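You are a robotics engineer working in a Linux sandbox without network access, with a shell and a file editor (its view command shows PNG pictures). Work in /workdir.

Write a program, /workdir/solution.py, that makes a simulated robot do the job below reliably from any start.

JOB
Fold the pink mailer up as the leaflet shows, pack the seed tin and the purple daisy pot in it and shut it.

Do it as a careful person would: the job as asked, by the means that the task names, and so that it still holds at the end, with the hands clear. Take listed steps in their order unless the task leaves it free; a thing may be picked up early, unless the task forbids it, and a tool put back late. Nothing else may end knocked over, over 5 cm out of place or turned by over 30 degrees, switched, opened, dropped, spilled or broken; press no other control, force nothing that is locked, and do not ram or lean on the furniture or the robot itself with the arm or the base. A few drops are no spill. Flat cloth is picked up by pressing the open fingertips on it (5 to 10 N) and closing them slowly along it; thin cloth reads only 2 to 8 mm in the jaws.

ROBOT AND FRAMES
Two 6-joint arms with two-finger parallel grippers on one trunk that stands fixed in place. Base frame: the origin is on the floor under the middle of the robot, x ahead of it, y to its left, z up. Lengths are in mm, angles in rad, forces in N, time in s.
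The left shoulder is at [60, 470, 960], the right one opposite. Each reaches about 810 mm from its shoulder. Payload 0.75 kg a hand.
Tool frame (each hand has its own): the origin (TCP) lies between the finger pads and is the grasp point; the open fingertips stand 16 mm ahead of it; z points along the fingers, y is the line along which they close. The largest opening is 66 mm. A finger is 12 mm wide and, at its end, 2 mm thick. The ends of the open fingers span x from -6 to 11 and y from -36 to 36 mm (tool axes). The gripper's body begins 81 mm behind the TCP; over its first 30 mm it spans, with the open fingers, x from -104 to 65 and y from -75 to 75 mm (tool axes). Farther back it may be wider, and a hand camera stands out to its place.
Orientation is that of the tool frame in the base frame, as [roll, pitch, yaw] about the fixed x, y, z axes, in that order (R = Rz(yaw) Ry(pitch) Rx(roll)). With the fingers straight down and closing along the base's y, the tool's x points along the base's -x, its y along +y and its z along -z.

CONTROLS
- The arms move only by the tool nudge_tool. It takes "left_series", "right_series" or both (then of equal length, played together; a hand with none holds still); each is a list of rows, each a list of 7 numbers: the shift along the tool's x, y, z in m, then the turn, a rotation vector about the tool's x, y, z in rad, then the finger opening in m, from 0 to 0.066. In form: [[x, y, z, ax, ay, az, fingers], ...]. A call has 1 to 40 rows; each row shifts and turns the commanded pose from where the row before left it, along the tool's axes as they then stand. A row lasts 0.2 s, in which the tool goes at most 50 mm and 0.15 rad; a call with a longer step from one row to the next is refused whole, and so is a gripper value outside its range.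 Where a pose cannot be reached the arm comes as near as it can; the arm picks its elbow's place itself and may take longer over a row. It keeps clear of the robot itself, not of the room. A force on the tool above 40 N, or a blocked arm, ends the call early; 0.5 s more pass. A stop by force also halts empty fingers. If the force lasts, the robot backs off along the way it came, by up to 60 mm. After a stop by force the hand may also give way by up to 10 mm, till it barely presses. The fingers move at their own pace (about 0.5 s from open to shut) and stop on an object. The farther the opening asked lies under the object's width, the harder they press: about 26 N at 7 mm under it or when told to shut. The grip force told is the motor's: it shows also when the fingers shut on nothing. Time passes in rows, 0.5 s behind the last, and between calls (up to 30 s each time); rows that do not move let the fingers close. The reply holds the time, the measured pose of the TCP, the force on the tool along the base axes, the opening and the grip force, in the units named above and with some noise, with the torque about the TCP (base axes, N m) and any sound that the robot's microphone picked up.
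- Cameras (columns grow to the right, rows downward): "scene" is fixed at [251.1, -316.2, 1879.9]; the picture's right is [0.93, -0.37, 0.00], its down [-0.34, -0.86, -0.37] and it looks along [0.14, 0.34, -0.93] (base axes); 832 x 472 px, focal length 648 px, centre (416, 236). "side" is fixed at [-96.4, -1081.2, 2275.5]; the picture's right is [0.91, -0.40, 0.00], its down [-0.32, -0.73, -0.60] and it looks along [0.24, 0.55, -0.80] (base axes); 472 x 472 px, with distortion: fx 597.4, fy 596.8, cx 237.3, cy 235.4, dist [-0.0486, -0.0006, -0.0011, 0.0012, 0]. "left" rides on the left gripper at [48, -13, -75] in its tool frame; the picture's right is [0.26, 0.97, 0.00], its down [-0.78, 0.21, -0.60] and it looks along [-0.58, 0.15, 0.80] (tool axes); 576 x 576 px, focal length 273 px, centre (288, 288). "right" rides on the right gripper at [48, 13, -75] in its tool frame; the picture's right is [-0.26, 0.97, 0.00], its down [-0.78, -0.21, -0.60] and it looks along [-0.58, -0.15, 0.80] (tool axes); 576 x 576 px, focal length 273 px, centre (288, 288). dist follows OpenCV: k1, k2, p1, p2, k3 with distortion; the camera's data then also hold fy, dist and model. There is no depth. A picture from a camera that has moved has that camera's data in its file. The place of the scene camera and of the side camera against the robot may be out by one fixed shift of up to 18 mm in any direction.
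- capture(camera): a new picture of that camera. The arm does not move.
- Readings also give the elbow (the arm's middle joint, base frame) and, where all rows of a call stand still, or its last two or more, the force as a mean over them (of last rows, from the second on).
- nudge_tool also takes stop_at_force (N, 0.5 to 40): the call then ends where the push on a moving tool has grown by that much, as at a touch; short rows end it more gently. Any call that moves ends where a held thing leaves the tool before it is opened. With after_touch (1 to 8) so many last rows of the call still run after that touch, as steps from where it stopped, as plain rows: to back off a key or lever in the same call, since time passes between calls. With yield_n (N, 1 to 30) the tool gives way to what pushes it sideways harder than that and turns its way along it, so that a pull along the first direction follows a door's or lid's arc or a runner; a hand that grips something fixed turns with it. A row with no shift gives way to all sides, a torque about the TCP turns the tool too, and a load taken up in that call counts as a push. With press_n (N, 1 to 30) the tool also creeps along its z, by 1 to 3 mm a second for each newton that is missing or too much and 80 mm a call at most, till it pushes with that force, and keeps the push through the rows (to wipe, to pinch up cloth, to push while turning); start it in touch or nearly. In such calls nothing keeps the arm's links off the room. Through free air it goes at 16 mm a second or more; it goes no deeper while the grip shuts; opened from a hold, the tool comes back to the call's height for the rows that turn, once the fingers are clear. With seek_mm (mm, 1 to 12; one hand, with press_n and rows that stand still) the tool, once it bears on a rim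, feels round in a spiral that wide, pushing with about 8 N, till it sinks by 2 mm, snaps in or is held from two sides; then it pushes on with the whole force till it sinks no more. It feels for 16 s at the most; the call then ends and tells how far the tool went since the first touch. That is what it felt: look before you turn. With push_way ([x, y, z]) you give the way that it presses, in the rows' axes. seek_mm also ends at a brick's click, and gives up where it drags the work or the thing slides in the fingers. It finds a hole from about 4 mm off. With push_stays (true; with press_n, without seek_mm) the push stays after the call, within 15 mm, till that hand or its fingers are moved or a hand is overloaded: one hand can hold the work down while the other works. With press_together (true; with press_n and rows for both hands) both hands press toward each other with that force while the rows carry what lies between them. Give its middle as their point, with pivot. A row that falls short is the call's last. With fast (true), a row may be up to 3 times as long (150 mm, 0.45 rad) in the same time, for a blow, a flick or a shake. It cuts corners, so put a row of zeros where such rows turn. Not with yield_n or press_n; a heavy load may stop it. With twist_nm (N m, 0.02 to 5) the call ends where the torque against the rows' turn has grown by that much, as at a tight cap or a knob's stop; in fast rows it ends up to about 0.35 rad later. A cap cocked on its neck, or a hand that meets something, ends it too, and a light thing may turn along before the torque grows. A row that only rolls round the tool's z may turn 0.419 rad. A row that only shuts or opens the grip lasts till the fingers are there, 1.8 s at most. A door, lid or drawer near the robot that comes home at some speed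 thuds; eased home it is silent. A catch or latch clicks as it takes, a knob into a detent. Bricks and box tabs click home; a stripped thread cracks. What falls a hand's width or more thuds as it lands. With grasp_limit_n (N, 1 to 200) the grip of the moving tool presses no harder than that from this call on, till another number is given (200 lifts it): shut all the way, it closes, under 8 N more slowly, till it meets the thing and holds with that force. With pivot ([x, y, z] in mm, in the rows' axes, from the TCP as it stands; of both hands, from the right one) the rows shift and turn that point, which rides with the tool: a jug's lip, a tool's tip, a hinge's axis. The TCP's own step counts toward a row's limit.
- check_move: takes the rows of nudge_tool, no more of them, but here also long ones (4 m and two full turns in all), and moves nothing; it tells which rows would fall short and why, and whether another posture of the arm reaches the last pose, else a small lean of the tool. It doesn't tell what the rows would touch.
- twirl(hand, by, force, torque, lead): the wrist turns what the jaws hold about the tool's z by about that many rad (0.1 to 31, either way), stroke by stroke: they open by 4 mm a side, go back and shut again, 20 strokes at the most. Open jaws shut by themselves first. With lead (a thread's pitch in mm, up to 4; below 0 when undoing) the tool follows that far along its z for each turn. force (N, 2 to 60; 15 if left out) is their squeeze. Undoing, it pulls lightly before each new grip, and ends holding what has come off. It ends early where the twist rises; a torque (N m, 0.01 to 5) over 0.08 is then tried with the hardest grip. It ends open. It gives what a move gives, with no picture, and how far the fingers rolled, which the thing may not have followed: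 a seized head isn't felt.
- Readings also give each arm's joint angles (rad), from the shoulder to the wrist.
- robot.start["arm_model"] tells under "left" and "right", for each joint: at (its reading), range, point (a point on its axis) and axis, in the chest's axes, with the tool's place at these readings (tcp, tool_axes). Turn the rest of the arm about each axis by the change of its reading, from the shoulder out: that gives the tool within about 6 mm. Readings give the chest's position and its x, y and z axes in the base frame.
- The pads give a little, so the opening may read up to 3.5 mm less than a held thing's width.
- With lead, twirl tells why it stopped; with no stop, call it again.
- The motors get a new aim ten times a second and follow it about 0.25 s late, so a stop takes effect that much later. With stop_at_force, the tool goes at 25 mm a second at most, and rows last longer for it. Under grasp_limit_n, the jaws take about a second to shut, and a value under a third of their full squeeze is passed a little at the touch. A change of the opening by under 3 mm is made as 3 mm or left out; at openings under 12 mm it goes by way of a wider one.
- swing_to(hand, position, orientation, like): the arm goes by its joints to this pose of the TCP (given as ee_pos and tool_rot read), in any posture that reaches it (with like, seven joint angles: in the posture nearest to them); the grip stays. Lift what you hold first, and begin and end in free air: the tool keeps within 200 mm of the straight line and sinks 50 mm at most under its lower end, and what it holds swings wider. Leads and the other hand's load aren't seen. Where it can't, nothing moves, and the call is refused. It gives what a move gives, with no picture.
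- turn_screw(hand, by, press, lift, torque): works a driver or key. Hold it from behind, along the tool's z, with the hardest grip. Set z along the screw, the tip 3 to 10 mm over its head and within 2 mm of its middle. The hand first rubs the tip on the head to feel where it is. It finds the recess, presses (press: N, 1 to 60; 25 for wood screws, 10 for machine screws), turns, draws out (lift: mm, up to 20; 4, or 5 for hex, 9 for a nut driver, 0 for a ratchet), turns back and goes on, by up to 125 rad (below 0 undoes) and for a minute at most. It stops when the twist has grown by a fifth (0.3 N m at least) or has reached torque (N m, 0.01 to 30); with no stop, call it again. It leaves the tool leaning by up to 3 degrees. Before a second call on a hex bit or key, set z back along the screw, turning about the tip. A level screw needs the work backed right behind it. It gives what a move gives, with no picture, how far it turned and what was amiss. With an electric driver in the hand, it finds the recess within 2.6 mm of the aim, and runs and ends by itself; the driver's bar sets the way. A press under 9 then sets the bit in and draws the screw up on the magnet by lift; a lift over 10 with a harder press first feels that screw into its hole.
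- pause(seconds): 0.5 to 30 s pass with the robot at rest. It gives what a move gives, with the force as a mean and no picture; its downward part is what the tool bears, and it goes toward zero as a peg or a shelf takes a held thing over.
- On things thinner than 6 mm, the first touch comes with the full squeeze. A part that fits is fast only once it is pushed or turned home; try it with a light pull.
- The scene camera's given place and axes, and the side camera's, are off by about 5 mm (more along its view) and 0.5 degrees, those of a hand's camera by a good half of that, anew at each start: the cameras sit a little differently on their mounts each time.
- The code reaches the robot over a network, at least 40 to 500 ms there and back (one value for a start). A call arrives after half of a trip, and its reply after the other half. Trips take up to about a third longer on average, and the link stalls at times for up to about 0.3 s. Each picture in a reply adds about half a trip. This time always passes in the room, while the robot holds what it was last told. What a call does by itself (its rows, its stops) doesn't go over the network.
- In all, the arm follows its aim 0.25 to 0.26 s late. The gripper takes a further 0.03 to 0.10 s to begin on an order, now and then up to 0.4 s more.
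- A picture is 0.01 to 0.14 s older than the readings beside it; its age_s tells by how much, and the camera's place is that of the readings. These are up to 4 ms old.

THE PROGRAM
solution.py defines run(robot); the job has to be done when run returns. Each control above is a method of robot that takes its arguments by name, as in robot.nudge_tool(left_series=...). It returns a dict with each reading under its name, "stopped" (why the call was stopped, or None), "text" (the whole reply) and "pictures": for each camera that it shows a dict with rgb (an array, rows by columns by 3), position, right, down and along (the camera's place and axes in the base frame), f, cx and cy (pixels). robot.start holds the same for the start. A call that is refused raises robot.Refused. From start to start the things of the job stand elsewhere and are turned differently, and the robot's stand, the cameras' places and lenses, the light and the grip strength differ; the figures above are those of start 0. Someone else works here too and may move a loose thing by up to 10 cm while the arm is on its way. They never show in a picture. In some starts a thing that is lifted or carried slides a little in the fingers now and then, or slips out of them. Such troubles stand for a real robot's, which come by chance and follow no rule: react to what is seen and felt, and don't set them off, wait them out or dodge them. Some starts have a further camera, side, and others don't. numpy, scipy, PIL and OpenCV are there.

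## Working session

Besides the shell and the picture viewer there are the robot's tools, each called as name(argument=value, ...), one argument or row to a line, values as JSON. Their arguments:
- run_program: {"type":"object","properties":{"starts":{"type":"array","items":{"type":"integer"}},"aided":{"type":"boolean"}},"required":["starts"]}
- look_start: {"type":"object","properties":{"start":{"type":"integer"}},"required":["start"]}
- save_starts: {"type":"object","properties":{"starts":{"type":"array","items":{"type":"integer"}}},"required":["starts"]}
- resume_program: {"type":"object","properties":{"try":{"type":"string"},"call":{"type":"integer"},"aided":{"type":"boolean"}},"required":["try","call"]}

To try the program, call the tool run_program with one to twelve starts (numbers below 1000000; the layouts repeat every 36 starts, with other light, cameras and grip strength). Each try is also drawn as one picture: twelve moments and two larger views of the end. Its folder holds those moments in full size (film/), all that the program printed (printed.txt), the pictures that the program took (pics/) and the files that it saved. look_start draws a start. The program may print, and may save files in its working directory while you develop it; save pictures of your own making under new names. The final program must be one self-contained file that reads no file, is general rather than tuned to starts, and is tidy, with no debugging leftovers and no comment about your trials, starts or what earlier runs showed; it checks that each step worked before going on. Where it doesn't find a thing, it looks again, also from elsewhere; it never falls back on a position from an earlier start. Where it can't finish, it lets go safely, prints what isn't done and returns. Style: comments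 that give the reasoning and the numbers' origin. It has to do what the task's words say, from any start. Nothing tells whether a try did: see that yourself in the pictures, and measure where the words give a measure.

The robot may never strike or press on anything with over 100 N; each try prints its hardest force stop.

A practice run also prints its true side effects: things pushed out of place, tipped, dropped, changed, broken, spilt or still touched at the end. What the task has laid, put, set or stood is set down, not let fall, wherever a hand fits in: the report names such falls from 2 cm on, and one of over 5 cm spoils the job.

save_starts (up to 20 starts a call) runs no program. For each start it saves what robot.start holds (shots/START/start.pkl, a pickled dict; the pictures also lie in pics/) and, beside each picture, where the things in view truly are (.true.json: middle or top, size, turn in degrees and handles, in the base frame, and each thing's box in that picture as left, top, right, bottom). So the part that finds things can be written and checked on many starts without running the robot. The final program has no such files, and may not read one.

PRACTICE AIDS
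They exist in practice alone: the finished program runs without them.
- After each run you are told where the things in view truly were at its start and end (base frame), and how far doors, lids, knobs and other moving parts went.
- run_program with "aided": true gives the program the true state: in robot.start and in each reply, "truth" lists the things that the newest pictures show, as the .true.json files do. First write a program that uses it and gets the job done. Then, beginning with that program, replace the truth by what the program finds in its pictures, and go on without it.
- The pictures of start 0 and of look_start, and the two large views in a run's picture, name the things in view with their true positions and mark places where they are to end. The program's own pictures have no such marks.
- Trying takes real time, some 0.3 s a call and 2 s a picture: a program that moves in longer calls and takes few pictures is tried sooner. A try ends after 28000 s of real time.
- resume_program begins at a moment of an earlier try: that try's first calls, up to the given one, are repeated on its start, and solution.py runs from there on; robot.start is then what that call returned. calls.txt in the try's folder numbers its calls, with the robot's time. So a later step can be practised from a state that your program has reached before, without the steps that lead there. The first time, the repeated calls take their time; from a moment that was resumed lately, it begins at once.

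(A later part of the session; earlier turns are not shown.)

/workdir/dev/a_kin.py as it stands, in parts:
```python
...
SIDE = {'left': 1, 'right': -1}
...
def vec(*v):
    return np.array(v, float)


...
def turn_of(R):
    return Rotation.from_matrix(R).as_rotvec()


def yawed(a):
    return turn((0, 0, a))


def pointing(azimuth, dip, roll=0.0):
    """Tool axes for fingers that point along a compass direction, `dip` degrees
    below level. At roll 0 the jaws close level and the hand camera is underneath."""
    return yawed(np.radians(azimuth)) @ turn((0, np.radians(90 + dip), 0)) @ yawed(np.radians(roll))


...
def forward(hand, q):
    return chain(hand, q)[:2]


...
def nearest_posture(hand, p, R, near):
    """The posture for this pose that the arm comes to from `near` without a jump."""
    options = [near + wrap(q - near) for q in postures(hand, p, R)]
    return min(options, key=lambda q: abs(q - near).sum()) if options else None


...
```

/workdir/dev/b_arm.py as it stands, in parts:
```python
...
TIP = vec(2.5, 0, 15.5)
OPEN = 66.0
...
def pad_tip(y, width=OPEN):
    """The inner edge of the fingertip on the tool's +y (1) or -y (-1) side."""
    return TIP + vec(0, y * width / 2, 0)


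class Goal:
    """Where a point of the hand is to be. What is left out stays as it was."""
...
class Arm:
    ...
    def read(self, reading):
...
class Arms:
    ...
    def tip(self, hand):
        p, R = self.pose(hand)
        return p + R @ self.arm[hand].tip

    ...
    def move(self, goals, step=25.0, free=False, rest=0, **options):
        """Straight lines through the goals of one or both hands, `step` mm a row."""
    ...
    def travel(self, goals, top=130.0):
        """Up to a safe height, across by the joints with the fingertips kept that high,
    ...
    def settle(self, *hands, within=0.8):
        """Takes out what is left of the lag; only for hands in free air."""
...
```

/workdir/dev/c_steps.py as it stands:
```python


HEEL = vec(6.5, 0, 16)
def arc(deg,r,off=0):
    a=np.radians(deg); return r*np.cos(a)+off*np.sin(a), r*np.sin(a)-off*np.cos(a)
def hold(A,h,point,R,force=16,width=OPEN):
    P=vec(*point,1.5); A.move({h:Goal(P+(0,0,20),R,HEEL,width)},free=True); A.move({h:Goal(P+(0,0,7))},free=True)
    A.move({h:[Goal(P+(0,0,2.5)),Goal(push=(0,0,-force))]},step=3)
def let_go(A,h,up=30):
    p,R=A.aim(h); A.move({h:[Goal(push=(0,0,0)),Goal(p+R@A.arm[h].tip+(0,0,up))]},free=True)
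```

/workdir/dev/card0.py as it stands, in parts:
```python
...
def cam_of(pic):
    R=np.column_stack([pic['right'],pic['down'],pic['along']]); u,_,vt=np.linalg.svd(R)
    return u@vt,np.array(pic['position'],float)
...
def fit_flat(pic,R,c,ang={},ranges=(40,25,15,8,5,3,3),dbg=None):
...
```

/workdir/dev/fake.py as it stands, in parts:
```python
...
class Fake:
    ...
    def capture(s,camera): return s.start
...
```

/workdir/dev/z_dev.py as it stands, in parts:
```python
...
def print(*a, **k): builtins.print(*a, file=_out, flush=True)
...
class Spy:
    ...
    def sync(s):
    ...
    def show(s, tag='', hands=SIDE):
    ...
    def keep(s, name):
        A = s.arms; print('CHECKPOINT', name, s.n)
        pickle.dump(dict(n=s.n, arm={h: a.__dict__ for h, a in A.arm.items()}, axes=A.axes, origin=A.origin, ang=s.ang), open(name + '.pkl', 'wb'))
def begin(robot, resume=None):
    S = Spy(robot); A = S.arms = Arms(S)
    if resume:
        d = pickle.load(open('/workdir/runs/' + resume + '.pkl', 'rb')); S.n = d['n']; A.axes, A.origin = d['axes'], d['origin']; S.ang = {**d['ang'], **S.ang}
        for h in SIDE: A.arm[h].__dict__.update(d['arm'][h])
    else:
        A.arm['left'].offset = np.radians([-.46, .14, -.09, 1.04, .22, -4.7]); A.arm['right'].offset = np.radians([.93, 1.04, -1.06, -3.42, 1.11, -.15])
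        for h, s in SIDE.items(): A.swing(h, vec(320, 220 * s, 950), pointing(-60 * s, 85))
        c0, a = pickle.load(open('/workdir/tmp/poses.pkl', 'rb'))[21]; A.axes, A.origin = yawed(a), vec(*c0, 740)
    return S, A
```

View /workdir/start0/pics/000_scene.png

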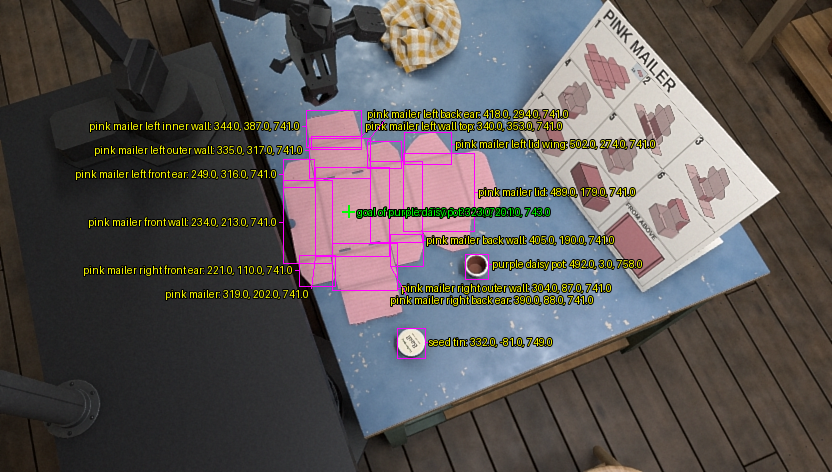

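```bash
cd /workdir; cat dev/card0.py dev/viz.py dev/fake.py dev/e10.py dev/mk.sh dev/last.sh dev/lib0.py
```

```text
import cv2
T_CARD=1.5
def _mirror(half): return half+[(u,-v) for u,v in half[::-1]]
def make_panels():
    P={}
    P['floor']=(None,None,None,[(-54,83.4),(54,83.4),(54,-83.4),(-54,-83.4)])
    P['front']=('floor',(-54,0),(0,1),[(-54,79.85),(-54,-79.85),(-118.2,-79.85),(-118.2,-10),(-111,-7),(-108.2,0),(-111,7),(-118.2,10),(-118.2,79.85)])
    P['back']=('floor',(54,0),(0,-1),[(54,79.85),(119,79.85),(119,-79.85),(54,-79.85)])
    P['lid']=('back',(119,0),(0,-1),[(119,72),(223.7,72),(223.7,-72),(119,-72)])
    P['tuck']=('lid',(223.7,0),(0,-1),_mirror([(223.7,67.8),(261.4,67.8),(271.4,65.1),(279.2,58.5),(283.1,48.5)]))
    for s,n in((1,'L'),(-1,'R')):
        m=lambda pts:[(u,s*v) for u,v in pts]
        P['outer'+n]=('floor',(0,s*83.4),(s,0),m([(-55.6,83.4),(-55.6,148.2),(55.6,148.2),(55.6,83.4)]))
        P['top'+n]=('outer'+n,(0,s*148.2),(s,0),m([(-51.6,148.2),(-51.5,155.1),(51.5,155.1),(51.6,148.2)]))
        P['inner'+n]=('top'+n,(0,s*155.1),(s,0),m([(-51.5,155.1),(-48.5,218.9),(48.5,218.9),(51.5,155.1)]))
        ear=[(56.5,79.85),(56.5,124.5),(61,130.2),(101.3,130.2),(115.3,105),(116.7,79.85)]
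        P['earF'+n]=('front',(0,s*79.85),(s,0),m([(-u,v) for u,v in ear]))
        P['earB'+n]=('back',(0,s*79.85),(s,0),m(ear))
        P['wing'+n]=('lid',(0,s*72),(s,0),m([(121.5,72),(123.4,82.6),(126.8,91.2),(134.7,102.7),(146.8,114.6),(165.9,128.5),(197.8,128.4),(217.8,72)]))
    return P
PANELS=make_panels()
def panel_poses(ang):
    out={}
    for n,(par,pt,ax,_) in PANELS.items():
        if par is None: out[n]=(np.eye(3),np.zeros(3)); continue
        R0,t0=out[par]; c=np.array([*pt,0.]); Q=rv(np.radians(ang.get(n,0))*np.array([*ax,0.]))
        out[n]=(R0@Q,R0@(c-Q@c)+t0)
    return out
def edge_samples(step=4):
    S={}
    for n,(_,_,_,poly) in PANELS.items():
        a=np.array(poly,float); b=np.roll(a,-1,0); sg=np.sign((a[:,0]*b[:,1]-a[:,1]*b[:,0]).sum()); pts=[];nr=[]
        for p,q in zip(a,b):
            L=np.linalg.norm(q-p); k=max(1,int(L/step)); d=(q-p)/L
            for i in range(k): pts.append([*(p+(q-p)*(i+.5)/k),0]); nr.append([sg*d[1],-sg*d[0],0])
        S[n]=(np.array(pts),np.array(nr))
    return S
SAMPLES=edge_samples()
def project(pic,R,c,X):
    """R: columns right, down, along; c: camera place; both in the frame of X"""
    Y=(X-c)@R; z=np.maximum(Y[...,2],1.0)
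    return np.stack([pic['cx']-.5+pic['f']*Y[...,0]/z,pic['cy']-.5+pic['f']*Y[...,1]/z],-1),Y[...,2]
def cam_of(pic):
    R=np.column_stack([pic['right'],pic['down'],pic['along']]); u,_,vt=np.linalg.svd(R)
    return u@vt,np.array(pic['position'],float)
def features(pic):
    im=cv2.GaussianBlur(pic['rgb'].astype('f4'),(0,0),0.7); r,g,b=im[...,0],im[...,1],im[...,2]
    pink=((r-g)/(r+10)>0.13)&(r>85)&(b>0.88*g)
    blue=(b-r>4)&(g>45)
    return dict(d=r-b,pink=pink.astype('f4'),blue=blue.astype('f4'))
def look_up(a,xy): return cv2.remap(a,xy[...,0].astype('f4'),xy[...,1].astype('f4'),cv2.INTER_LINEAR,borderValue=0)
def model_mask(pic,R,c,poses):
    m=np.zeros(pic['rgb'].shape[:2],np.uint8)
    for n,(Q,t) in poses.items():
        X=np.array([[*p,0] for p in PANELS[n][3]],float)@Q.T+t; xy,z=project(pic,R,c,X)
        if z.min()>15: cv2.fillPoly(m,[np.round(xy*8).astype('i4')],1,shift=3)
    return m
def fit_flat(pic,R,c,ang={},ranges=(40,25,15,8,5,3,3),dbg=None):
    F=features(pic); poses=panel_poses(ang)
    X0=np.vstack([SAMPLES[n][0]@Q.T+t for n,(Q,t) in poses.items()]); N=np.vstack([SAMPLES[n][1]@Q.T for n,(Q,t) in poses.items()])
    M=np.vstack([np.tile(Q[:,2],(len(SAMPLES[n][0]),1)) for n,(Q,t) in poses.items()]); E=np.cross(M,N)
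    for rg in ranges:
        mask=model_mask(pic,R,c,poses).astype('f4')
        xy,z=project(pic,R,c,X0); tg=project(pic,R,c,X0+E)[0]-xy; nn=np.stack([tg[:,1],-tg[:,0]],1); nn/=np.linalg.norm(nn,axis=1)[:,None]+1e-9
        nn*=np.sign(((project(pic,R,c,X0+N)[0]-xy)*nn).sum(1))[:,None]
        X=X0+M*(T_CARD/2*np.sign(((project(pic,R,c,X0+M)[0]-xy)*nn).sum(1)))[:,None]
        xy,z=project(pic,R,c,X); h,w=mask.shape
        ok=(z>30)&(xy[:,0]>2)&(xy[:,0]<w-3)&(xy[:,1]>2)&(xy[:,1]<h-3)&(look_up(mask,xy[:,None]+nn[:,None]*np.array([2.5,4,6])[:,None]).max(1)<.1)
        s=np.arange(-rg-3,rg+3.1,.5); L=xy[:,None]+nn[:,None]*s[:,None]
        d=look_up(F['d'],L); pk=look_up(F['pink'],L); bl=look_up(F['blue'],L)
        g=(d[:,5:-7]-d[:,7:-5])*(pk[:,:-12]>.5)*(bl[:,12:]>.5); ss=s[6:-6]
        k=np.argmax(g/(1+(ss/rg)**2),1); i=np.arange(len(k)); ok&=g[i,k]>8
        kk=np.clip(k[:,None]+np.arange(-3,4),0,len(ss)-1); gw=np.maximum(g[i[:,None],kk],0)**2+1e-6; off=(gw*ss[kk]).sum(1)/gw.sum(1)
        tgt=(xy+nn*off[:,None])[ok]; Xo=X[ok]; no=nn[ok]
        if ok.sum()<20: return R,c,0,99
        for it in range(4):
            r=((project(pic,R,c,Xo)[0]-tgt)*no).sum(1); J=[]
            for j in range(6):
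                e=np.zeros(6); e[j]=1e-3 if j<3 else .1
                J.append((((project(pic,rv(e[:3])@R,c+e[3:],Xo)[0]-tgt)*no).sum(1)-r)/e[j])
            J=np.array(J).T; wt=1/(1+(r/max(.6,rg/4))**2)
            dx=-np.linalg.solve(J.T@(J*wt[:,None])+np.diag([300]*3+[.01]*3)*rg,J.T@(wt*r)); R=rv(dx[:3])@R; c=c+dx[3:]
    if dbg is not None: dbg.update(X=Xo,N=N[ok],r=r,xy=tgt,z=z[ok],all=xy)
    return R,c,int((abs(r)<1).sum()),float(np.median(abs(r)))
"""viz.py trace.pkl out.png idx...   draws states and lists contacts"""
import sys, pickle
exec(open('/workdir/dev/a_kin.py').read()); rv=turn
exec(open('/workdir/dev/card0.py').read().split('def edge_samples')[0])
from scipy.spatial import ConvexHull
def boxpts(x,y,z): return np.array([[a,b,c] for a in x for b in y for c in z],float)
def hand_parts(h,w):
    P={}
    for s in(1,-1):
        st=[(16,-1.5,6.5,2),(0,-7,11,8.5),(-20,-17,18,18.5),(-50,-30,29,29),(-70,-30,29,29)]
        pts=np.array([[x,s*(w/2+y),z] for z,x0,x1,t in st for x in(x0,x1) for y in(0,t)],float)
        P['tip%+d'%s]=pts[:8]; P['fing%+d'%s]=pts[4:]
    P['rail']=boxpts((-22,22),(-76,76),(-95,-70)); P['body']=boxpts((-32,32),(-42,42),(-210,-95))
    P['cam']=boxpts((22,58),(-13*SIDE[h]-11,-13*SIDE[h]+11),(-95,-70)); P['d405']=boxpts((-125,-32),(-23,23),(-130,-88))
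    return P
def panel_pts(step=3):
    S={}
    for n,(_,_,_,poly) in PANELS.items():
        a=np.array(poly,'f4'); g=np.mgrid[a[:,0].min():a[:,0].max():step,a[:,1].min():a[:,1].max():step].reshape(2,-1).T
        g=[p for p in g if cv2.pointPolygonTest(a,(float(p[0]),float(p[1])),False)>=0]
        for p,q in zip(a,np.roll(a,-1,0)): g+=list(np.linspace(p,q,int(np.linalg.norm(q-p)/1.5)+2))
        S[n]=np.c_[np.array(g),np.zeros(len(g))]
    return S
PP=panel_pts()
def placed(st):
    Rb,tb=np.eye(3),vec(0,0,.75)
    if st.get('box'):
        ax,o=st['frame']; Rb=ax.T@yawed(np.radians(st['box'][1])); tb=ax.T@(st['box'][0]-o); tb[2]=.75
    return {n:(Rb@Q,Rb@t+tb) for n,(Q,t) in panel_poses(st['ang']).items()}
def contacts(st,within=3):
    out=[]; poses=placed(st); H={}
    for h,(p,R,w) in st['hands'].items():
        for k,pts in hand_parts(h,w).items():
            X=pts@R.T+p; eq=ConvexHull(X).equations; H[h,k]=(X,eq)
            if X[:,2].min()<within and not k.startswith('tip'): out.append(f'{h[0]}.{k}-table {X[:,2].min():.0f}')
            ax,o=st['frame']; B=X@ax.T+o; d=np.maximum(B[:,0]-160,B[:,2]-830).min()
            if d<15: out.append(f'{h[0]}.{k}-platform {d:.0f}')
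            for n,(Q,t) in poses.items():
                Y=PP[n]@Q.T+t; d=(Y@eq[:,:3].T+eq[:,3]).max(1); i=d.argmin()
                if d[i]-.75<within: out.append(f'{h[0]}.{k}-{n} {d[i]-.75:.0f}')
    for (h,k),(X,eq) in H.items():
        for (h2,k2),(X2,eq2) in H.items():
            if h=='left' and h2=='right':
                d=max((X2@eq[:,:3].T+eq[:,3]).min(0).max(),(X@eq2[:,:3].T+eq2[:,3]).min(0).max())
                if d<15: out.append(f'l.{k}-r.{k2} {d:.0f}')
    return out
def draw(st,az,el,size=330,scale=.75,centre=(0,0,80)):
    V=pointing(az,el); V=np.column_stack([-V[:,1],V[:,0],V[:,2]]); im=np.full((size,size,3),255,np.uint8); Z=np.full((size,size),1e9); yy,xx=np.mgrid[:size,:size]
    def face(X,col,edge=True):
        Y=(X-centre)@V*scale; Y[:,:2]+=size/2; n=np.cross(Y[1]-Y[0],Y[2]-Y[0]); n/=np.linalg.norm(n)+1e-9
        m=np.zeros((size,size),np.uint8); P=np.round(Y[:,:2]*8).astype('i4'); cv2.fillPoly(m,[P],1,shift=3)
        if edge: cv2.polylines(m,[P],True,2,shift=3)
        i=np.nonzero(m); d=np.clip(Y[0,2]-((xx[i]-Y[0,0])*n[0]+(yy[i]-Y[0,1])*n[1])/(n[2] if abs(n[2])>1e-3 else 1e-3),Y[:,2].min(),Y[:,2].max())
        k=d<Z[i]; i=(i[0][k],i[1][k]); Z[i]=d[k]; im[i]=np.where((m[i]==2)[:,None],60,np.array(col)*(.55+.45*abs(n@unit((.3,.5,.8)))))
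    for n,(Q,t) in placed(st).items(): face(np.c_[PANELS[n][3],np.zeros(len(PANELS[n][3]))]@Q.T+t,(120,200,255) if 'ear' in n else (200,180,255))
    for h,(p,R,w) in st['hands'].items():
        for k,pts in hand_parts(h,w).items():
            X=pts@R.T+p
            for s in ConvexHull(X).simplices: face(X[s],(230,150,90) if h=='left' else (110,200,110),False)
    cv2.putText(im,f"{st.get('n','')} {st['tag']}",(2,12),0,.45,(0,0,0),1); return im
if __name__=='__main__':
    T=pickle.load(open(sys.argv[1],'rb')); a=sys.argv[2:]
    idx=[i for i,s in enumerate(T) if not a or str(s['n']) in a]
    for i in idx: print(T[i]['n'],T[i]['tag'],*contacts(T[i]),sep='; ')
    if a: cv2.imwrite('/workdir/tmp/a.png',np.vstack([np.hstack([draw(T[i],*v) for i in idx]) for v in((0,10),(-90,10),(0,89))]))
"""dry run: checks reach only"""
import pickle,sys,os
os.chdir('/workdir/tmp'); exec(open('/workdir/solution.py').read())
class Fake:
    class Refused(Exception): pass
    def __init__(s,n):
        s.start=pickle.load(open(f'/workdir/shots/{n}/start.pkl','rb')); s.start['truth']=[]; s.r=dict(s.start); s.r['text']=''; s.r['stopped']=None; s.n=0; s.rows=0
    def put(s,h,p,R,q,w):
        m,_=joint_lag(h,q); a=A_[0].arm[h]; q2=a.aim-a.offset if w is not None else q; p,R=forward(h,q2)
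        s.r.update({h+'_ee_pos':p,h+'_tool_rot':Rotation.from_matrix(R).as_euler('xyz'),h+'_joint angles':np.insert(q2,2,0)})
        if w is not None: s.r[h+'_width']=w
    def swing_to(s,hand,position,orientation,**k):
        p,R=np.array(position),Rotation.from_euler('xyz',orientation).as_matrix(); s.put(hand,p,R,nearest_posture(hand,p,R,np.delete(s.r[hand+'_joint angles'],2)),None); return dict(s.r)
    def nudge_tool(s,**k):
        s.n+=1; s.rows+=max(len(k.get(h+'_series',[])) for h in SIDE)
        for h in SIDE:
            for r in k.get(h+'_series',[]): assert np.linalg.norm(r[:3])<=.05 and np.linalg.norm(r[3:6])<=.15,r
            if h+'_series' in k: s.put(h,None,None,A_[0].arm[h].q_told,r[6]*1000)
        return dict(s.r)
    def capture(s,camera): return s.start
    def pause(s,**k): return dict(s.r)
A_=[]; _init=Arms.__init__
def init(s,r): _init(s,r); A_.append(s)
Arms.__init__=init; _row=Arm.row_to
def row(s,q,*a):
    if abs(q-s.aim).max()>.3: builtins.print('JUMP',s.hand,f.n,s.aim,q)
    return _row(s,q,*a)
Arm.row_to=row; Arm.learn=lambda *a:None
f=Fake(int(sys.argv[1])); run(f); builtins.print('dry ok',f.n,f.rows*.2+f.n*.7)
def run(robot):
    S,A=begin(robot); L,Rr='left','right'
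    RL=pointing(-90,72,-90); RH=pointing(70,48,0)
    A.travel({L:Goal((182,137,70),RL,pad_tip(1),OPEN),Rr:Goal((170,-40,70),RH,HEEL,OPEN)}); S.show('over')
    hold(A,Rr,(170,-40),RH); S.show('hold'); S.sync()
    A.move({L:Goal((182,137,6))},free=True); A.settle(L); S.show('down',[L])
    A.move({L:[Goal((182,134,0)),Goal(push=(0,0,-10))]},step=3); S.show('table',[L]); z=A.tip(L)[2]
    A.move({L:[Goal((182,134,z),push=(0,0,-5)),Goal((182,128.5,z),push=(0,-6,-5))]},step=3); S.show('edge',[L])
    def W(a,r=56.5,F=5):
        v,z=arc(a,r); fv,fz=arc(a,-F); return Goal((182,72+v,z),push=(0,fv,fz))
    A.move({L:[W(a) for a in (3,6,12)]}); S.show('wing',[L])
    A.move({L:[W(a) for a in range(18,61,6)]}); S.show('wing',[L])
    A.move({L:[W(60,F=0),Goal((182,135,45))]}); S.show('off',[L])
    let_go(A,Rr); hold(A,Rr,(-10,-50),RH); S.show('hold'); S.sync()
    R2=pointing(-100,45,-90)
    A.move({L:Goal((134,120,12),R2)},free=True); A.move({L:Goal((134,120,4))},free=True); S.show('pre',[L])
    A.move({L:[Goal((134,112,1)),Goal((134,76,1))]},step=6); S.show('root',[L]); S.keep('root')
    def Bk(a,r=80,v=75):
        u,z=arc(a,r); return Goal((54+u,v,z))
    for a0 in(0,15,30,45):
        A.move({L:[Bk(a) for a in range(a0+3,a0+16,3)]}); S.show(f'back{a0+15}',[L])
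    A.move({L:[Bk(60,v=150)]}); S.show('off',[L])
cd /workdir; cat dev/a_kin.py dev/b_arm.py dev/c_steps.py dev/z_dev.py "$@" > solution.py; python3 -m py_compile solution.py
cd /workdir; d=$(ls -d runs/* | tail -1); echo $d; cut -c1-220 $d/out.txt; tail -5 $d/printed.txt
import time, numpy as np, pickle
from scipy.spatial.transform import Rotation as Rot
np.set_printoptions(precision=1, suppress=True, linewidth=200)
def unit(v):
    v=np.asarray(v,float); return v/np.linalg.norm(v)
def rpy(r): return Rot.from_euler('xyz',r).as_matrix()
def rv(v): return Rot.from_rotvec(v).as_matrix()
def logR(R): return Rot.from_matrix(R).as_rotvec()
def frame(z,y=None,x=None):
    z=unit(z)
    if y is not None:
        y=np.asarray(y,float); y=unit(y-z*(y@z)); x=np.cross(y,z)
    else:
        x=np.asarray(x,float); x=unit(x-z*(x@z)); y=np.cross(z,x)
    return np.column_stack([x,y,z])
class Bot:
    def __init__(s,robot):
        s.robot=robot; s.r=robot.start; s.truth=robot.start.get('truth'); s.log=[]
        s.cmd={h:s.pose(h) for h in('left','right')}
        s.w={h:min(66,max(0,s.r[h+'_width'])) for h in s.cmd}
    def pose(s,h): return np.array(s.r[h+'_ee_pos'],float),rpy(s.r[h+'_tool_rot'])
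    def rows(s,h,wps,n_each):
        rows=[]; p,R=s.cmd[h]; w=s.w[h]
        for (q,Q,w2),n in zip(wps,n_each):
            q=p if q is None else np.asarray(q,float); Q=R if Q is None else Q; w2=w if w2 is None else w2
            p0,R0=p,R; d=logR(R0.T@Q); w0=w
            for k in range(1,n+1):
                p2=p0+(q-p0)*k/n; R2=R0@rv(d*k/n)
                rows.append([*(R.T@(p2-p)/1000),*logR(R.T@R2),w2/1000]); p,R=p2,R2
            w=w2
        s.cmd[h]=(p,R); s.w[h]=w
        return [[float(x) for x in r] for r in rows]
    def go(s,step=30,turn=0.12,**kw):
        W={h:kw.pop(h) for h in('left','right') if h in kw}
        for h in W:
            if isinstance(W[h],tuple): W[h]=[W[h]]
            W[h]=[tuple(x)+(None,)*(3-len(x)) for x in W[h]]
        m=max(len(v) for v in W.values()); ns=[1]*m
        for h,wps in W.items():
            wps+= [(None,None,None)]*(m-len(wps))
            p,R=s.cmd[h]
            for i,(q,Q,_) in enumerate(wps):
                q=p if q is None else np.asarray(q,float); Q=R if Q is None else Q
                ns[i]=max(ns[i],int(np.ceil(np.linalg.norm(q-p)/step)),int(np.ceil(np.linalg.norm(logR(R.T@Q))/turn))); p,R=q,Q
        rows={h:s.rows(h,W[h],ns) for h in W}
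        for i in range(0,sum(ns),40):
            s.r=s.robot.nudge_tool(**{h+'_series':rows[h][i:i+40] for h in W},**kw)
            s.truth=s.r.get('truth')
            if s.r['stopped']: print('STOPPED',s.r['stopped']); break
        return s.r
    def settle(s,tol=1.0,n=4,**T):
        for i in range(n):
            mv={}
            for h,(q,Q) in T.items():
                p,R=s.pose(h); c,C=s.cmd[h]
                if np.linalg.norm(q-p)>tol: mv[h]=(c+(q-p),Q@R.T@C)
            if not mv: break
            s.go(**mv)
    def show(s,tag=''):
        o=tag
        for h in s.cmd:
            p,R=s.pose(h); c,C=s.cmd[h]
            o+=f" | {h[0]} p{p} e{p-c} a{np.degrees(logR(R@C.T))} F{np.array(s.r[h+'_contact_force'])} w{s.r[h+'_width']}"
        print(o)
    def cap(s,c):
        r=s.robot.capture(camera=c); s.truth=r.get('truth'); return r['pictures'][c]
    def T(s): return {t['name'].replace('pink mailer ',''):t for t in s.truth}
    def angles(s):
        T=s.T(); m=T.get('pink mailer')
        print('   ',m and (m['centre'],m['yaw'],m['tilt']),{''.join(w[0] for w in k.split()):t['now'] for k,t in T.items() if 'now' in t and abs(t['now'])>0.5})
```

```bash
cd /workdir; ls shots/21 shots/21/pics; python3 -c "
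import json
for t in json.load(open('shots/21/pics/000_scene.true.json')): print(t)
" | head -40; cat tmp/kc.py
```

```text
shots/21:
pics
start.pkl

shots/21/pics:
000_left.json
000_left.png
000_left.true.json
000_right.json
000_right.png
000_right.true.json
000_scene.json
000_scene.png
000_scene.true.json
000_side.json
000_side.png
000_side.true.json
time_s
things
exec(open('dev/lib0.py').read()); exec(open('dev/card0.py').read()); exec(open('dev/kin0.py').read())
from scipy.optimize import least_squares
np.set_printoptions(precision=2)
data=pickle.load(open('runs/005_start21/cal.pkl','rb')); cams=pickle.load(open('tmp/cams21.pkl','rb'))
poses=pickle.load(open('tmp/poses.pkl','rb')); c0,a=poses[21]; Rb=rv([0,0,a]); tb=np.array([*c0,740.1])
JJ=[0,1,3,4,5,6]
for h in SIDE:
    D=[]
    for (hh,r,pic),(R2,c2) in zip(data,cams):
        if hh!=h: continue
        R,c=cam_of(pic); p=np.array(r[h+'_ee_pos']); Q=rpy(r[h+'_tool_rot']); q=np.array(r[h+'_joint angles'])
        _,_,J=fk(h,q,True); el=J[3][0]; wr=J[4][0]; sh=J[0][0]
        ms=[((sh+el)/2,.8,1),((el+wr)/2,.7,3),(wr+90*Q[:,2],1.0,6)]
        tau=np.array([sum(m*9.81*np.cross((x-J[j][0])/1000,[0,0,-1])@J[j][1] for x,m,last in ms if last>=j) for j in JJ])
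        D.append((p,Q,Q.T@R,Q.T@(c-p),Rb@R2,Rb@c2+tb,[J[j] for j in JJ],tau,q[JJ]))
    print(h,'mount',np.mean([d[3] for d in D],0),np.std([d[3] for d in D],0))
    for mode in range(4):
        def fun(x):
            o=[]
            for p,Q,Rm,cm,Rt,ct,J,tau,q in D:
                dq=x[:6]*.01+(x[12:18]*.01*tau if mode in(1,3) else 0)+(x[18:24]*.01*(q-D[0][-1]) if mode>=2 else 0)
                p2,Q2=p,Q
                for (pt,ax),d in list(zip(J,dq))[::-1]: A=rv(ax*d); p2=pt+A@(p2-pt); Q2=A@Q2
                R=Q2@rv(x[6:9]*.01)@Rm; c=p2+Q2@(cm+x[9:12]); dR=logR(Rt@R.T)
                tip=p2; tip_t=ct+Rt@R.T@(p2-c)
                o.append(np.r_[tip_t-tip,np.degrees(dR)*3])
            return np.r_[np.ravel(o),x[:6]*.1,x[6:9]*1,x[9:12]*.2,x[12:]*.3]
        x=least_squares(fun,np.zeros(24)).x; r=fun(x)[:-24].reshape(-1,6)
        print(mode,'rms',np.sqrt((r**2).mean(0))/[1,1,1,3,3,3],'dq deg',np.degrees(x[:6]*.01),'mount',np.degrees(x[6:9]*.01),x[9:12],'flex',np.degrees(x[12:18]*.01),'scale%',x[18:])
        if mode==0: print(r[:,:3].T)
```

View /workdir/runs/020_start21/pics/116_left.png

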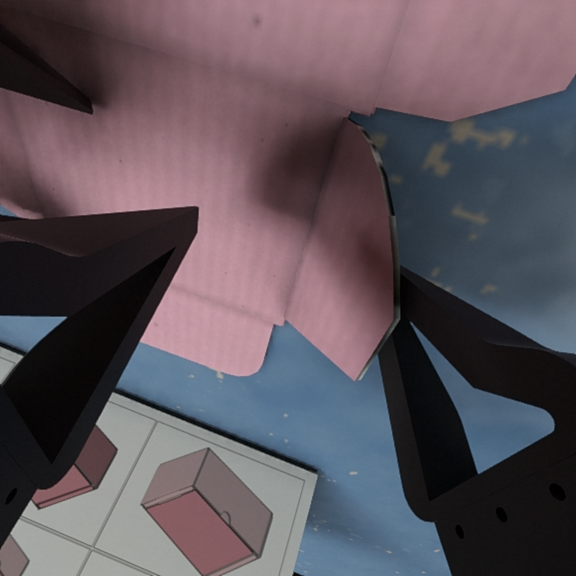

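```bash
cd /workdir; python3 -c "
import json
d=json.load(open('shots/21/pics/000_scene.true.json'))
for t in d['things']: print(t)
" | cut -c1-330; python3 - <<'E'
import cv2
im=cv2.imread('/workdir/runs/020_start21/pics/116_left.png')
cv2.imwrite('/workdir/tmp/a.png',cv2.resize(im[100:400,270:450],None,fx=3,fy=3,interpolation=cv2.INTER_CUBIC))
E
cat runs/020_start21/pics/116_left.json; cat runs/020_start21/out.txt | tail -12 | cut -c1-200
```

```text
{'name': 'pink mailer', 'centre': [344.0, 71.0, 741.0], 'size': [166.0, 108.0, 3.0], 'yaw': -89.0, 'tilt': 0, 'foot_top_z': [740.0, 743.0], 'box': [317, 254, 427, 340]}
{'name': 'seed tin', 'centre': [460.0, -129.0, 749.0], 'size': [50.0, 50.0, 18.0], 'yaw': 55.0, 'tilt': 0, 'foot_top_z': [740.0, 758.0], 'box': [487, 255, 516, 284]}
{'name': 'pink mailer inside', 'top': [348.0, 71.0, 743.0], 'size': [122.0, 81.0], 'yaw': -89.0}
{'name': 'purple daisy pot', 'centre': [611.0, -109.0, 758.0], 'size': [42.0, 41.0, 36.0], 'yaw': -142.0, 'tilt': 0, 'foot_top_z': [740.0, 776.0], 'box': [504, 176, 528, 201]}
{'name': 'pink mailer left back ear', 'centre': [427.0, 176.0, 741.0], 'handles': [[423.0, 195.0, 741.0]], 'moves': 'turns', 'axis': [1.0, 0.02, 0.0], 'pivot': [430.0, 153.0, 741.0], 'now': 0.0, 'shut_open': [90.0, 0.0], 'box': [316, 220, 352, 253]}
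{'name': 'pink mailer left outer wall', 'centre': [342.0, 187.0, 741.0], 'moves': 'turns', 'axis': [1.0, 0.02, 0.0], 'pivot': [342.0, 155.0, 741.0], 'now': -0.0, 'shut_open': [90.0, 0.0], 'box': [282, 243, 339, 310]}
{'name': 'pink mailer left wall top', 'centre': [341.0, 223.0, 741.0], 'moves': 'turns', 'axis': [1.0, 0.02, 0.0], 'pivot': [341.0, 220.0, 741.0], 'now': 0.0, 'shut_open': [90.0, 0.0], 'box': [280, 244, 304, 297]}
{'name': 'pink mailer back wall', 'centre': [430.0, 73.0, 741.0], 'moves': 'turns', 'axis': [0.02, -1.0, 0.0], 'pivot': [398.0, 72.0, 741.0], 'now': -0.0, 'shut_open': [90.0, 0.0], 'box': [340, 222, 437, 281]}
{'name': 'pink mailer left inner wall', 'centre': [341.0, 258.0, 741.0], 'handles': [[340.0, 283.0, 741.0]], 'moves': 'turns', 'axis': [1.0, 0.02, 0.0], 'pivot': [341.0, 226.0, 741.0], 'now': 0.0, 'shut_open': [90.0, 0.0], 'box': [247, 235, 301, 296]}
{'name': 'pink mailer left front ear', 'centre': [257.0, 174.0, 741.0], 'handles': [[261.0, 192.0, 741.0]], 'moves': 'turns', 'axis': [1.0, 0.02, 0.0], 'pivot': [255.0, 150.0, 741.0], 'now': -0.0, 'shut_open': [90.0, 0.0], 'box': [282, 304, 318, 345]}
{'name': 'pink mailer left lid wing', 'centre': [514.0, 170.0, 741.0], 'handles': [[524.0, 194.0, 741.0]], 'moves': 'turns', 'axis': [1.0, 0.02, 0.0], 'pivot': [512.0, 146.0, 741.0], 'now': 0.0, 'shut_open': [90.0, 0.0], 'box': [339, 177, 374, 222]}
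{'name': 'pink mailer front wall', 'centre': [258.0, 70.0, 741.0], 'moves': 'turns', 'axis': [-0.02, 1.0, 0.0], 'pivot': [290.0, 71.0, 741.0], 'now': -0.0, 'shut_open': [90.0, 0.0], 'box': [305, 311, 407, 375]}
{'name': 'pink mailer lid', 'centre': [515.0, 74.0, 741.0], 'moves': 'turns', 'axis': [0.02, -1.0, 0.0], 'pivot': [463.0, 73.0, 741.0], 'now': -0.0, 'shut_open': [90.0, 0.0], 'box': [357, 174, 450, 246]}
{'name': 'pink mailer right back ear', 'centre': [430.0, -31.0, 741.0], 'handles': [[427.0, -49.0, 741.0]], 'moves': 'turns', 'axis': [-1.0, -0.02, 0.0], 'pivot': [432.0, -7.0, 741.0], 'now': 0.0, 'shut_open': [90.0, 0.0], 'box': [426, 249, 460, 287]}
{'name': 'pink mailer right outer wall', 'centre': [345.0, -45.0, 741.0], 'moves': 'turns', 'axis': [-1.0, -0.02, 0.0], 'pivot': [345.0, -12.0, 741.0], 'now': -0.0, 'shut_open': [90.0, 0.0], 'box': [408, 281, 463, 352]}
{'name': 'pink mailer right lid wing', 'centre': [517.0, -22.0, 741.0], 'handles': [[527.0, -46.0, 741.0]], 'moves': 'turns', 'axis': [-1.0, -0.02, 0.0], 'pivot': [515.0, 2.0, 741.0], 'now': 0.0, 'shut_open': [90.0, 0.0], 'box': [433, 199, 474, 246]}
{"position": [464.0, 142.5, 852.6], "right": [-0.3002, 0.9283, -0.2194], "down": [0.7657, 0.3717, 0.525], "along": [0.5689, -0.0104, -0.8223], "f": 272.7, "cx": 288.0, "cy": 288.0, "age_s": 0.034}20 el72 F10 z-0.8 |l [182.2 127.9  -1.1] e[ 0.2 -0.6 -0.3] F[-9 19 10] box[ 0 -1  2] 0 0
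    [(10.9, 9.4), (11.6, 10.3), (12.2, 10.7), (12.9, 11.3), (13.5, 11.8), (14.1, 12.6), (14.7, 13.1), (15.5, 13.8)]
34 el82 F5 z-1.6 |l [182.1 128.3  -1.4] e[ 0.1 -0.2  0.2] F[-13  16  12] box[0 0 2] 0 0 wingL=2
    [(16.3, 12.6), (17.4, 13.6), (18.2, 14.1), (18.9, 14.9), (19.6, 15.7), (20.3, 16.3), (21.0, 16.8), (21.6, 17.4)]
48 el82 F10 z-1.6 |l [180.4 126.2  -1.7] e[-1.6 -2.3 -0. ] F[-9 22  7] box[ 0 -1  2] -1 0 wingL=8
    [(21.5, 11.3), (22.4, 12.3), (23.2, 12.9), (23.9, 13.6), (24.5, 14.0), (25.2, 14.7), (25.8, 15.2), (26.4, 15.7)]
62 el60 F8 z-0.2 |l [175.3 115.3  -0.6] e[ -6.7 -13.2  -0.4] F[-4  8  7] box[0 0 2] -0 0 wingL=17
    [(38.1, 11.8), (38.4, 12.2), (38.8, 12.7), (39.2, 13.3), (39.6, 13.8), (40.0, 14.4), (40.4, 14.8), (40.9, 15.2)]
76 el86 F8 z-1.8 |l [181.  128.7  -1.8] e[-1.   0.2  0. ] F[-1 14 16] box[0 0 2] -0 0 wingL=21
    [(46.8, 12.6), (49.5, 14.3), (50.6, 14.9), (51.6, 15.5), (52.6, 16.2), (53.5, 16.5), (54.2, 17.0), (54.9, 17.4)]
90 el78 F8 z-1.2 |l [177.5 122.1  -1.4] e[-4.5 -6.4 -0.2] F[-3 12 12] box[0 0 2] -0 0 wingL=30
    [(51.0, 11.7), (51.7, 12.8), (52.2, 13.6), (52.7, 14.1), (53.1, 14.9), (53.5, 15.6), (53.9, 16.1), (54.2, 16.5)]
```

View /workdir/tmp/a.png

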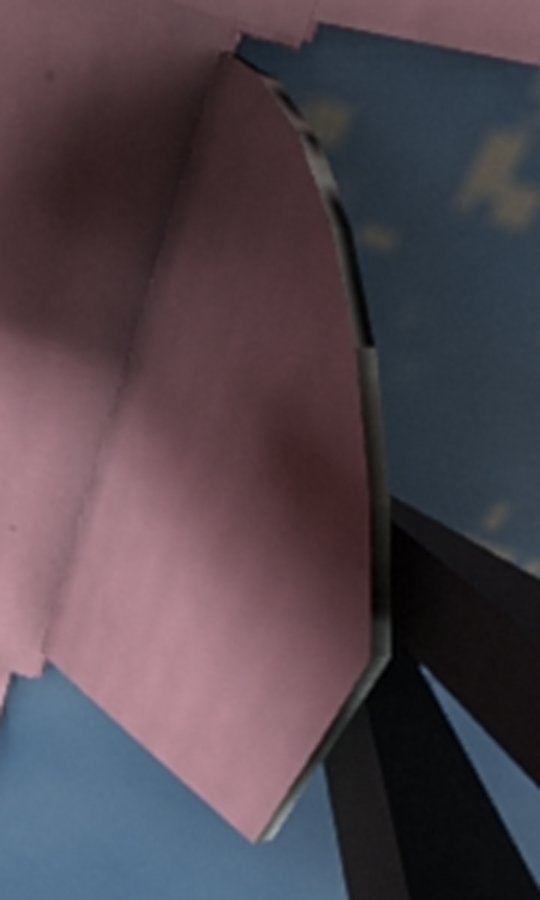

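```bash
cd /workdir; cat > tmp/kc2.py <<'E'
exec(open('dev/a_kin.py').read()); rv=turn; exec(open('dev/card0.py').read())
import pickle
from scipy.optimize import least_squares
np.set_printoptions(precision=2,suppress=True,linewidth=200)
data=pickle.load(open('runs/005_start21/cal.pkl','rb')); cams=pickle.load(open('tmp/cams21.pkl','rb'))
c0,a=pickle.load(open('tmp/poses.pkl','rb'))[21]; Rb=yawed(a); print(c0,np.degrees(a),len(data))
for T in (1.5,2.2,2.8,3.4):
    T_CARD=T; out=[];sc=[]
    for (hh,r,pic),(R2,c2) in zip(data,cams):
        R,c,n,med=fit_flat(pic,R2,c2,ranges=(5,3,3)); out.append((R,c)); sc.append((n,med))
    print(T,np.mean(sc,0),np.mean([o[1]-c[1] for o,c in zip(out,cams)],0))
    tb=vec(*c0,740+T/2)
    for h in SIDE:
        D=[]
        for (hh,r,pic),(R2,c2) in zip(data,out):
            if hh!=h: continue
            R,c=cam_of(pic); p=np.array(r[h+'_ee_pos']); Q=Rotation.from_euler('xyz',r[h+'_tool_rot']).as_matrix(); q=np.delete(r[h+'_joint angles'],2)
            q=nearest_posture(h,p,Q,q)
            D.append((q,Q.T@R,Q.T@(c-p),Rb@R2,Rb@c2+tb))
        def fun(x):
            o=[]
            for q,Rm,cm,Rt,ct in D:
                p2,Q2=forward(h,q+x[:6]*.01); R=Q2@rv(x[6:9]*.01)@Rm; c=p2+Q2@(cm+x[9:12])
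                o.append(np.r_[ct+Rt@R.T@(p2-c)-p2,np.degrees(turn_of(Rt@R.T))*3])
            return np.r_[np.ravel(o),x[:6]*.1,x[6:9]*1,x[9:12]*.2]
        x=least_squares(fun,np.zeros(12)).x; r=fun(x)[:-12].reshape(-1,6)
        print('  ',h,'rms',np.sqrt((r**2).mean(0))/[1,1,1,3,3,3],'dq',np.degrees(x[:6]*.01),'mount',np.degrees(x[6:9]*.01),x[9:12], 'nom',np.mean([d[2] for d in D],0))
E
python3 tmp/kc2.py; cat dev/e4.py dev/e5.py | head -40
```

```text
[343.74  71.32] 0.8857660556457132 34
1.5 [168.88   0.08] [ 0.38  0.06 -1.46]
   left rms [0.37 0.26 0.23 0.21 0.12 0.13] dq [-0.47  0.23 -0.14  1.01  0.2  -4.71] mount [ 0.11 -0.22  0.01] [ 1.33  1.17 -1.57] nom [ 48.49 -12.71 -75.88]
   right rms [0.43 0.43 0.34 0.21 0.15 0.18] dq [ 0.92  1.18 -1.2  -3.45  1.14 -0.17] mount [ 0.31 -0.02  0.02] [0.14 0.35 2.04] nom [ 47.79  12.49 -74.76]
2.2 [168.79   0.08] [ 0.37  0.07 -1.29]
   left rms [0.45 0.4  0.24 0.23 0.13 0.14] dq [-0.48  0.17 -0.13  1.02  0.23 -4.7 ] mount [ 0.11 -0.24  0.01] [ 1.46  1.15 -1.78] nom [ 48.49 -12.71 -75.88]
   right rms [0.53 0.49 0.41 0.22 0.17 0.2 ] dq [ 0.89  1.15 -1.21 -3.43  1.18 -0.2 ] mount [ 0.31 -0.07  0.02] [0.39 0.37 1.9 ] nom [ 47.79  12.49 -74.76]
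2.8 [168.21   0.09] [ 0.38  0.08 -1.09]
   left rms [0.51 0.5  0.3  0.23 0.14 0.14] dq [-0.49  0.12 -0.13  1.01  0.26 -4.69] mount [ 0.11 -0.25  0.01] [ 1.54  1.17 -1.99] nom [ 48.49 -12.71 -75.88]
   right rms [0.62 0.5  0.46 0.23 0.2  0.22] dq [ 0.88  1.11 -1.21 -3.41  1.22 -0.21] mount [ 0.33 -0.1   0.02] [0.51 0.48 1.79] nom [ 47.79  12.49 -74.76]
3.4 [166.56   0.1 ] [ 0.4   0.09 -0.84]
   left rms [0.53 0.53 0.32 0.23 0.15 0.15] dq [-0.49  0.08 -0.14  1.01  0.29 -4.67] mount [ 0.11 -0.25  0.01] [ 1.55  1.18 -2.2 ] nom [ 48.49 -12.71 -75.88]
   right rms [0.71 0.5  0.52 0.24 0.24 0.24] dq [ 0.86  1.09 -1.24 -3.41  1.26 -0.21] mount [ 0.35 -0.11  0.02] [0.57 0.58 1.59] nom [ 47.79  12.49 -74.76]
def run(robot):
    B=bot21(robot); TIP=(2.5,0,15)
    try:
        Rr=tool(75,55,0); Rl=tool(-90,35,-90); LOW=(2.5,34.7,15)
        B.go(right=([0,-300,150],tool(60,70,0),0),left=at((0,240,120),Rl,LOW,66),free=LR)
        B.go(right=at((0,-20,30),Rr,TIP),left=at((0,228,25),Rl,LOW),free=LR); B.show('above')
        B.go(right=at((0,-20,10),Rr,TIP),left=at((0,228,8),Rl,LOW),free=LR); B.show('above'); B.settle(*LR); B.show('settled')
        B.go(right=at((0,-20,-10),Rr,TIP),left=at((0,228,-2),Rl,LOW),step=5); B.show('down')
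        def sh(t):
            print(t,B.pose('left')[0]+B.pose('left')[1]@LOW,B.r['left_contact_force'],B.angles())
        for v in(224,221,218,215,212,209):
            B.go(left=at((0,v,-2),Rl,LOW),step=3); sh(f'v{v}')
        for v,z in((209,2),(209,6),(209,12),(206,25),(198,45)):
            B.go(left=at((0,v,z),Rl,LOW),step=3); sh(f'z{z}')
    finally: pickle.dump(B.log,open('log.pkl','wb'))
def run(robot):
    B=Bot(robot); rng=np.random.default_rng(1); D=[]
    q0={h:B.q(h) for h in SIDE}
    def rec():
        r=B.r; D.append({h:(B.qc[h].copy(),B.q(h),B.qd[h].copy(),r[h+'_contact_force'],r[h+'_torque'],r['time']) for h in SIDE})
    rec()
    try:
        for (x,y,z,az,el,ro) in [(330,200,900,-60,60,0),(480,170,880,-60,50,40),(300,300,880,-70,75,-60),(330,150,860,-90,45,-90)]:
            B.go(**{h:([x,s*y,z],tool(s*az,el,s*ro),0) for h,s in SIDE.items()}); rec()
            for i in range(8):
                mv={}
                for h,s in SIDE.items():
                    q=ik_near(h,A(x,s*y,z),tool(s*az,el,s*ro),B.qd[h]); dq=rng.choice([-1,1],7)*rng.uniform(.01,.05,7)*[1,1,0,1,2,2,2]; mv[h]=fk(h,q+dq)
                B.go(**mv); rec()
                if i==7:
                    for k in range(3): B.r=robot.pause(seconds=[.5,1,4][k]); rec()
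    finally: pickle.dump(D,open('log.pkl','wb'))
```

```bash
cd /workdir; sed -i 's/^T_CARD=1.5/T_CARD=2.8/' dev/card0.py; sed -i 's/vec(0,0,.75)/vec(0,0,1.4)/; s/tb\[2\]=.75/tb[2]=1.4/; s/d\[i\]-.75/d[i]-1.4/g' dev/viz.py
sed -i 's/\[-.46, .14, -.09, 1.04, .22, -4.7\]/[-.49, .08, -.13, 1.01, .26, -4.69]/; s/\[.93, 1.04, -1.06, -3.42, 1.11, -.15\]/[.88, 1.06, -1.21, -3.41, 1.22, -.21]/' dev/z_dev.py
sed -i 's/P=vec(\*point,1.5)/P=vec(*point,2.5)/' dev/c_steps.py
cat > dev/e12.py <<'E'
def run(robot):
    S,A=begin(robot); L,Rr='left','right'
    RL=pointing(-90,80,-90); RH=pointing(70,48,0)
    A.travel({L:Goal((182,137,70),RL,pad_tip(1),OPEN),Rr:Goal((170,-40,70),RH,HEEL,OPEN)}); S.show('over')
    hold(A,Rr,(170,-40),RH); S.show('hold'); S.sync()
    A.move({L:Goal((182,137,6))},free=True); A.settle(L); S.show('down',[L])
    A.move({L:[Goal((182,134,0)),Goal(push=(0,0,-10))]},step=3); S.show('table',[L]); z=A.tip(L)[2]
    def W(a,r=56.5,F=8):
        v,z=arc(a,r); fv,fz=arc(a,-F); return Goal((182,72+v,z),push=(0,fv,fz))
    A.move({L:[Goal((182,134,z),push=(0,0,-6)),Goal((182,128.5,z),push=(0,-11,-6))]},step=3); S.show('edge',[L])
    A.move({L:[W(a) for a in (3,6,12,18,26,34,42,50,58,66)]+[W(66,F=0),Goal((182,135,45))]}); S.show('off',[L])
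    let_go(A,Rr); hold(A,Rr,(-10,-50),RH); S.show('hold'); S.sync()
    R2=pointing(-105,38,0)
    A.move({L:Goal((140,150,60))},free=True)
    A.travel({L:Goal((140,150,60),R2,TIP,0)}); A.move({L:Goal((140,135,8))},free=True); A.settle(L); S.show('pre',[L]); S.keep('pre')
    A.move({L:[Goal((138,120,4.5)),Goal((133,86,4.5))]},step=6); S.show('root',[L])
    A.move({L:[Goal((133,82,8))]},step=3); S.show('root',[L])
    A.move({L:[Goal((133,78,14))]},step=3); S.show('root',[L])
    A.move({L:[Goal((133,64,10))]},step=3); S.show('in',[L])
    def Bk(a,r=80,v=64,off=10):
        u,z=arc(a,r,off); return Goal((54+u,v,z),pointing(-105-min(a,90)/90*20,38,0))
    for a0 in(15,30,45,60,75):
        A.move({L:[Bk(a) for a in range(a0+5,a0+16,5)]}); S.show(f'back{a0+15}',[L])
    S.keep('up'); robot.capture(camera='side'); robot.capture(camera='left'); robot.capture(camera='right'); S.n+=3
    let_go(A,Rr); S.show('free')
    A.move({L:[Bk(a) for a in (80,70,60,50,40)]}); S.show('back',[L])
    A.move({L:[Bk(40,v=160)]}); S.show('off',[L])
E
sh dev/mk.sh dev/e12.py; python3 dev/fake.py 21
```

```text
dry ok 27 52.1
```

run_program(
  starts=[21],
  aided=true,
)

```text
start 21: the program ran to its end; ended at 70 s after 37 calls; force stops 0; side effects: none; picture: runs/021_start21/film.png
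truly, at the start (base frame, mm): pink mailer middle [344.0, 71.0, 741.0], turned -89.0 degrees; seed tin middle [460.0, -129.0, 749.0], turned 55.0 degrees; pink mailer inside top [348.0, 71.0, 743.0], turned -89.0 degrees; purple daisy pot middle [611.0, -109.0, 758.0], turned -142.0 degrees; pink mailer left back ear middle [427.0, 176.0, 741.0], turned to 0.0 degrees (shut 90.0, open 0.0); pink mailer left outer wall middle [342.0, 187.0, 741.0], turned to -0.0 degrees (shut 90.0, open 0.0); pink mailer left wall top middle [341.0, 223.0, 741.0], turned to 0.0 degrees (shut 90.0, open 0.0); pink mailer back wall middle [430.0, 73.0, 741.0], turned to -0.0 degrees (shut 90.0, open 0.0); pink mailer left inner wall middle [341.0, 258.0, 741.0], turned to 0.0 degrees (shut 90.0, open 0.0); pink mailer left front ear middle [257.0, 174.0, 741.0], turned to -0.0 degrees (shut 90.0, open 0.0); pink mailer left lid wing middle [514.0, 170.0, 741.0], turned to 0.0 degrees (shut 90.0, open 0.0); pink mailer front wall middle [258.0, 70.0, 741.0], turned to -0.0 degrees (shut 90.0, open 0.0); pink mailer lid middle [515.0, 74.0, 741.0], turned to -0.0 degrees (shut 90.0, open 0.0); pink mailer right back ear middle [430.0, -31.0, 741.0], turned to 0.0 degrees (shut 90.0, open 0.0); pink mailer right outer wall middle [345.0, -45.0, 741.0], turned to -0.0 degrees (shut 90.0, open 0.0); pink mailer right lid wing middle [517.0, -22.0, 741.0], turned to 0.0 degrees (shut 90.0, open 0.0)
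truly, at the end (base frame, mm): pink mailer middle [352.0, 69.0, 742.0], turned -94.0 degrees; seed tin middle [460.0, -129.0, 749.0], turned 55.0 degrees; pink mailer inside top [356.0, 69.0, 743.0], turned -94.0 degrees; purple daisy pot middle [611.0, -109.0, 758.0], turned -142.0 degrees; pink mailer right outer wall middle [345.0, -47.0, 742.0], turned to 0.0 degrees (shut 90.0, open 0.0); pink mailer left back ear middle [443.0, 167.0, 742.0], turned to 0.0 degrees (shut 90.0, open 0.0); pink mailer right front ear middle [260.0, -29.0, 742.0], turned to 0.0 degrees (shut 90.0, open 0.0); pink mailer right wall top middle [342.0, -83.0, 742.0], turned to -0.0 degrees (shut 90.0, open 0.0); pink mailer front wall middle [266.0, 74.0, 742.0], turned to 0.0 degrees (shut 90.0, open 0.0); pink mailer left lid wing middle [529.0, 151.0, 752.0], turned to 27.2 degrees (shut 90.0, open 0.0); pink mailer left inner wall middle [364.0, 256.0, 742.0], turned to -0.0 degrees (shut 90.0, open 0.0); pink mailer right back ear middle [430.0, -40.0, 742.0], turned to 0.0 degrees (shut 90.0, open 0.0); pink mailer left wall top middle [361.0, 221.0, 742.0], turned to 0.0 degrees (shut 90.0, open 0.0); pink mailer back wall middle [438.0, 64.0, 742.0], turned to 0.0 degrees (shut 90.0, open 0.0); pink mailer left outer wall middle [359.0, 185.0, 742.0], turned to 0.0 degrees (shut 90.0, open 0.0); pink mailer right inner wall middle [340.0, -118.0, 742.0], turned to -0.0 degrees (shut 90.0, open 0.0)
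truly, parts that move: pink mailer left back ear turns from 90 (shut) to 0 (open) degrees: 0 at the start, 0 to 0 on the way, 0 at the end; pink mailer left outer wall turns from 90 (shut) to 0 (open) degrees: -0 at the start, -0 to -0 on the way, 0 at the end; pink mailer left wall top turns from 90 (shut) to 0 (open) degrees: 0 at the start, 0 to 0 on the way, 0 at the end; pink mailer back wall turns from 90 (shut) to 0 (open) degrees: -0 at the start, -0 to 1.8 on the way, 0 at the end; pink mailer left inner wall turns from 90 (shut) to 0 (open) degrees: 0 at the start, 0 to 0 on the way, -0 at the end; pink mailer left front ear turns from 90 (shut) to 0 (open) degrees: -0 at the start, -0 to -0 on the way, -0 at the end; pink mailer left lid wing turns from 90 (shut) to 0 (open) degrees: 0 at the start, 0 to 49 on the way, 27.2 at the end; pink mailer front wall turns from 90 (shut) to 0 (open) degrees: -0 at the start, -0 to -0 on the way, 0 at the end
```

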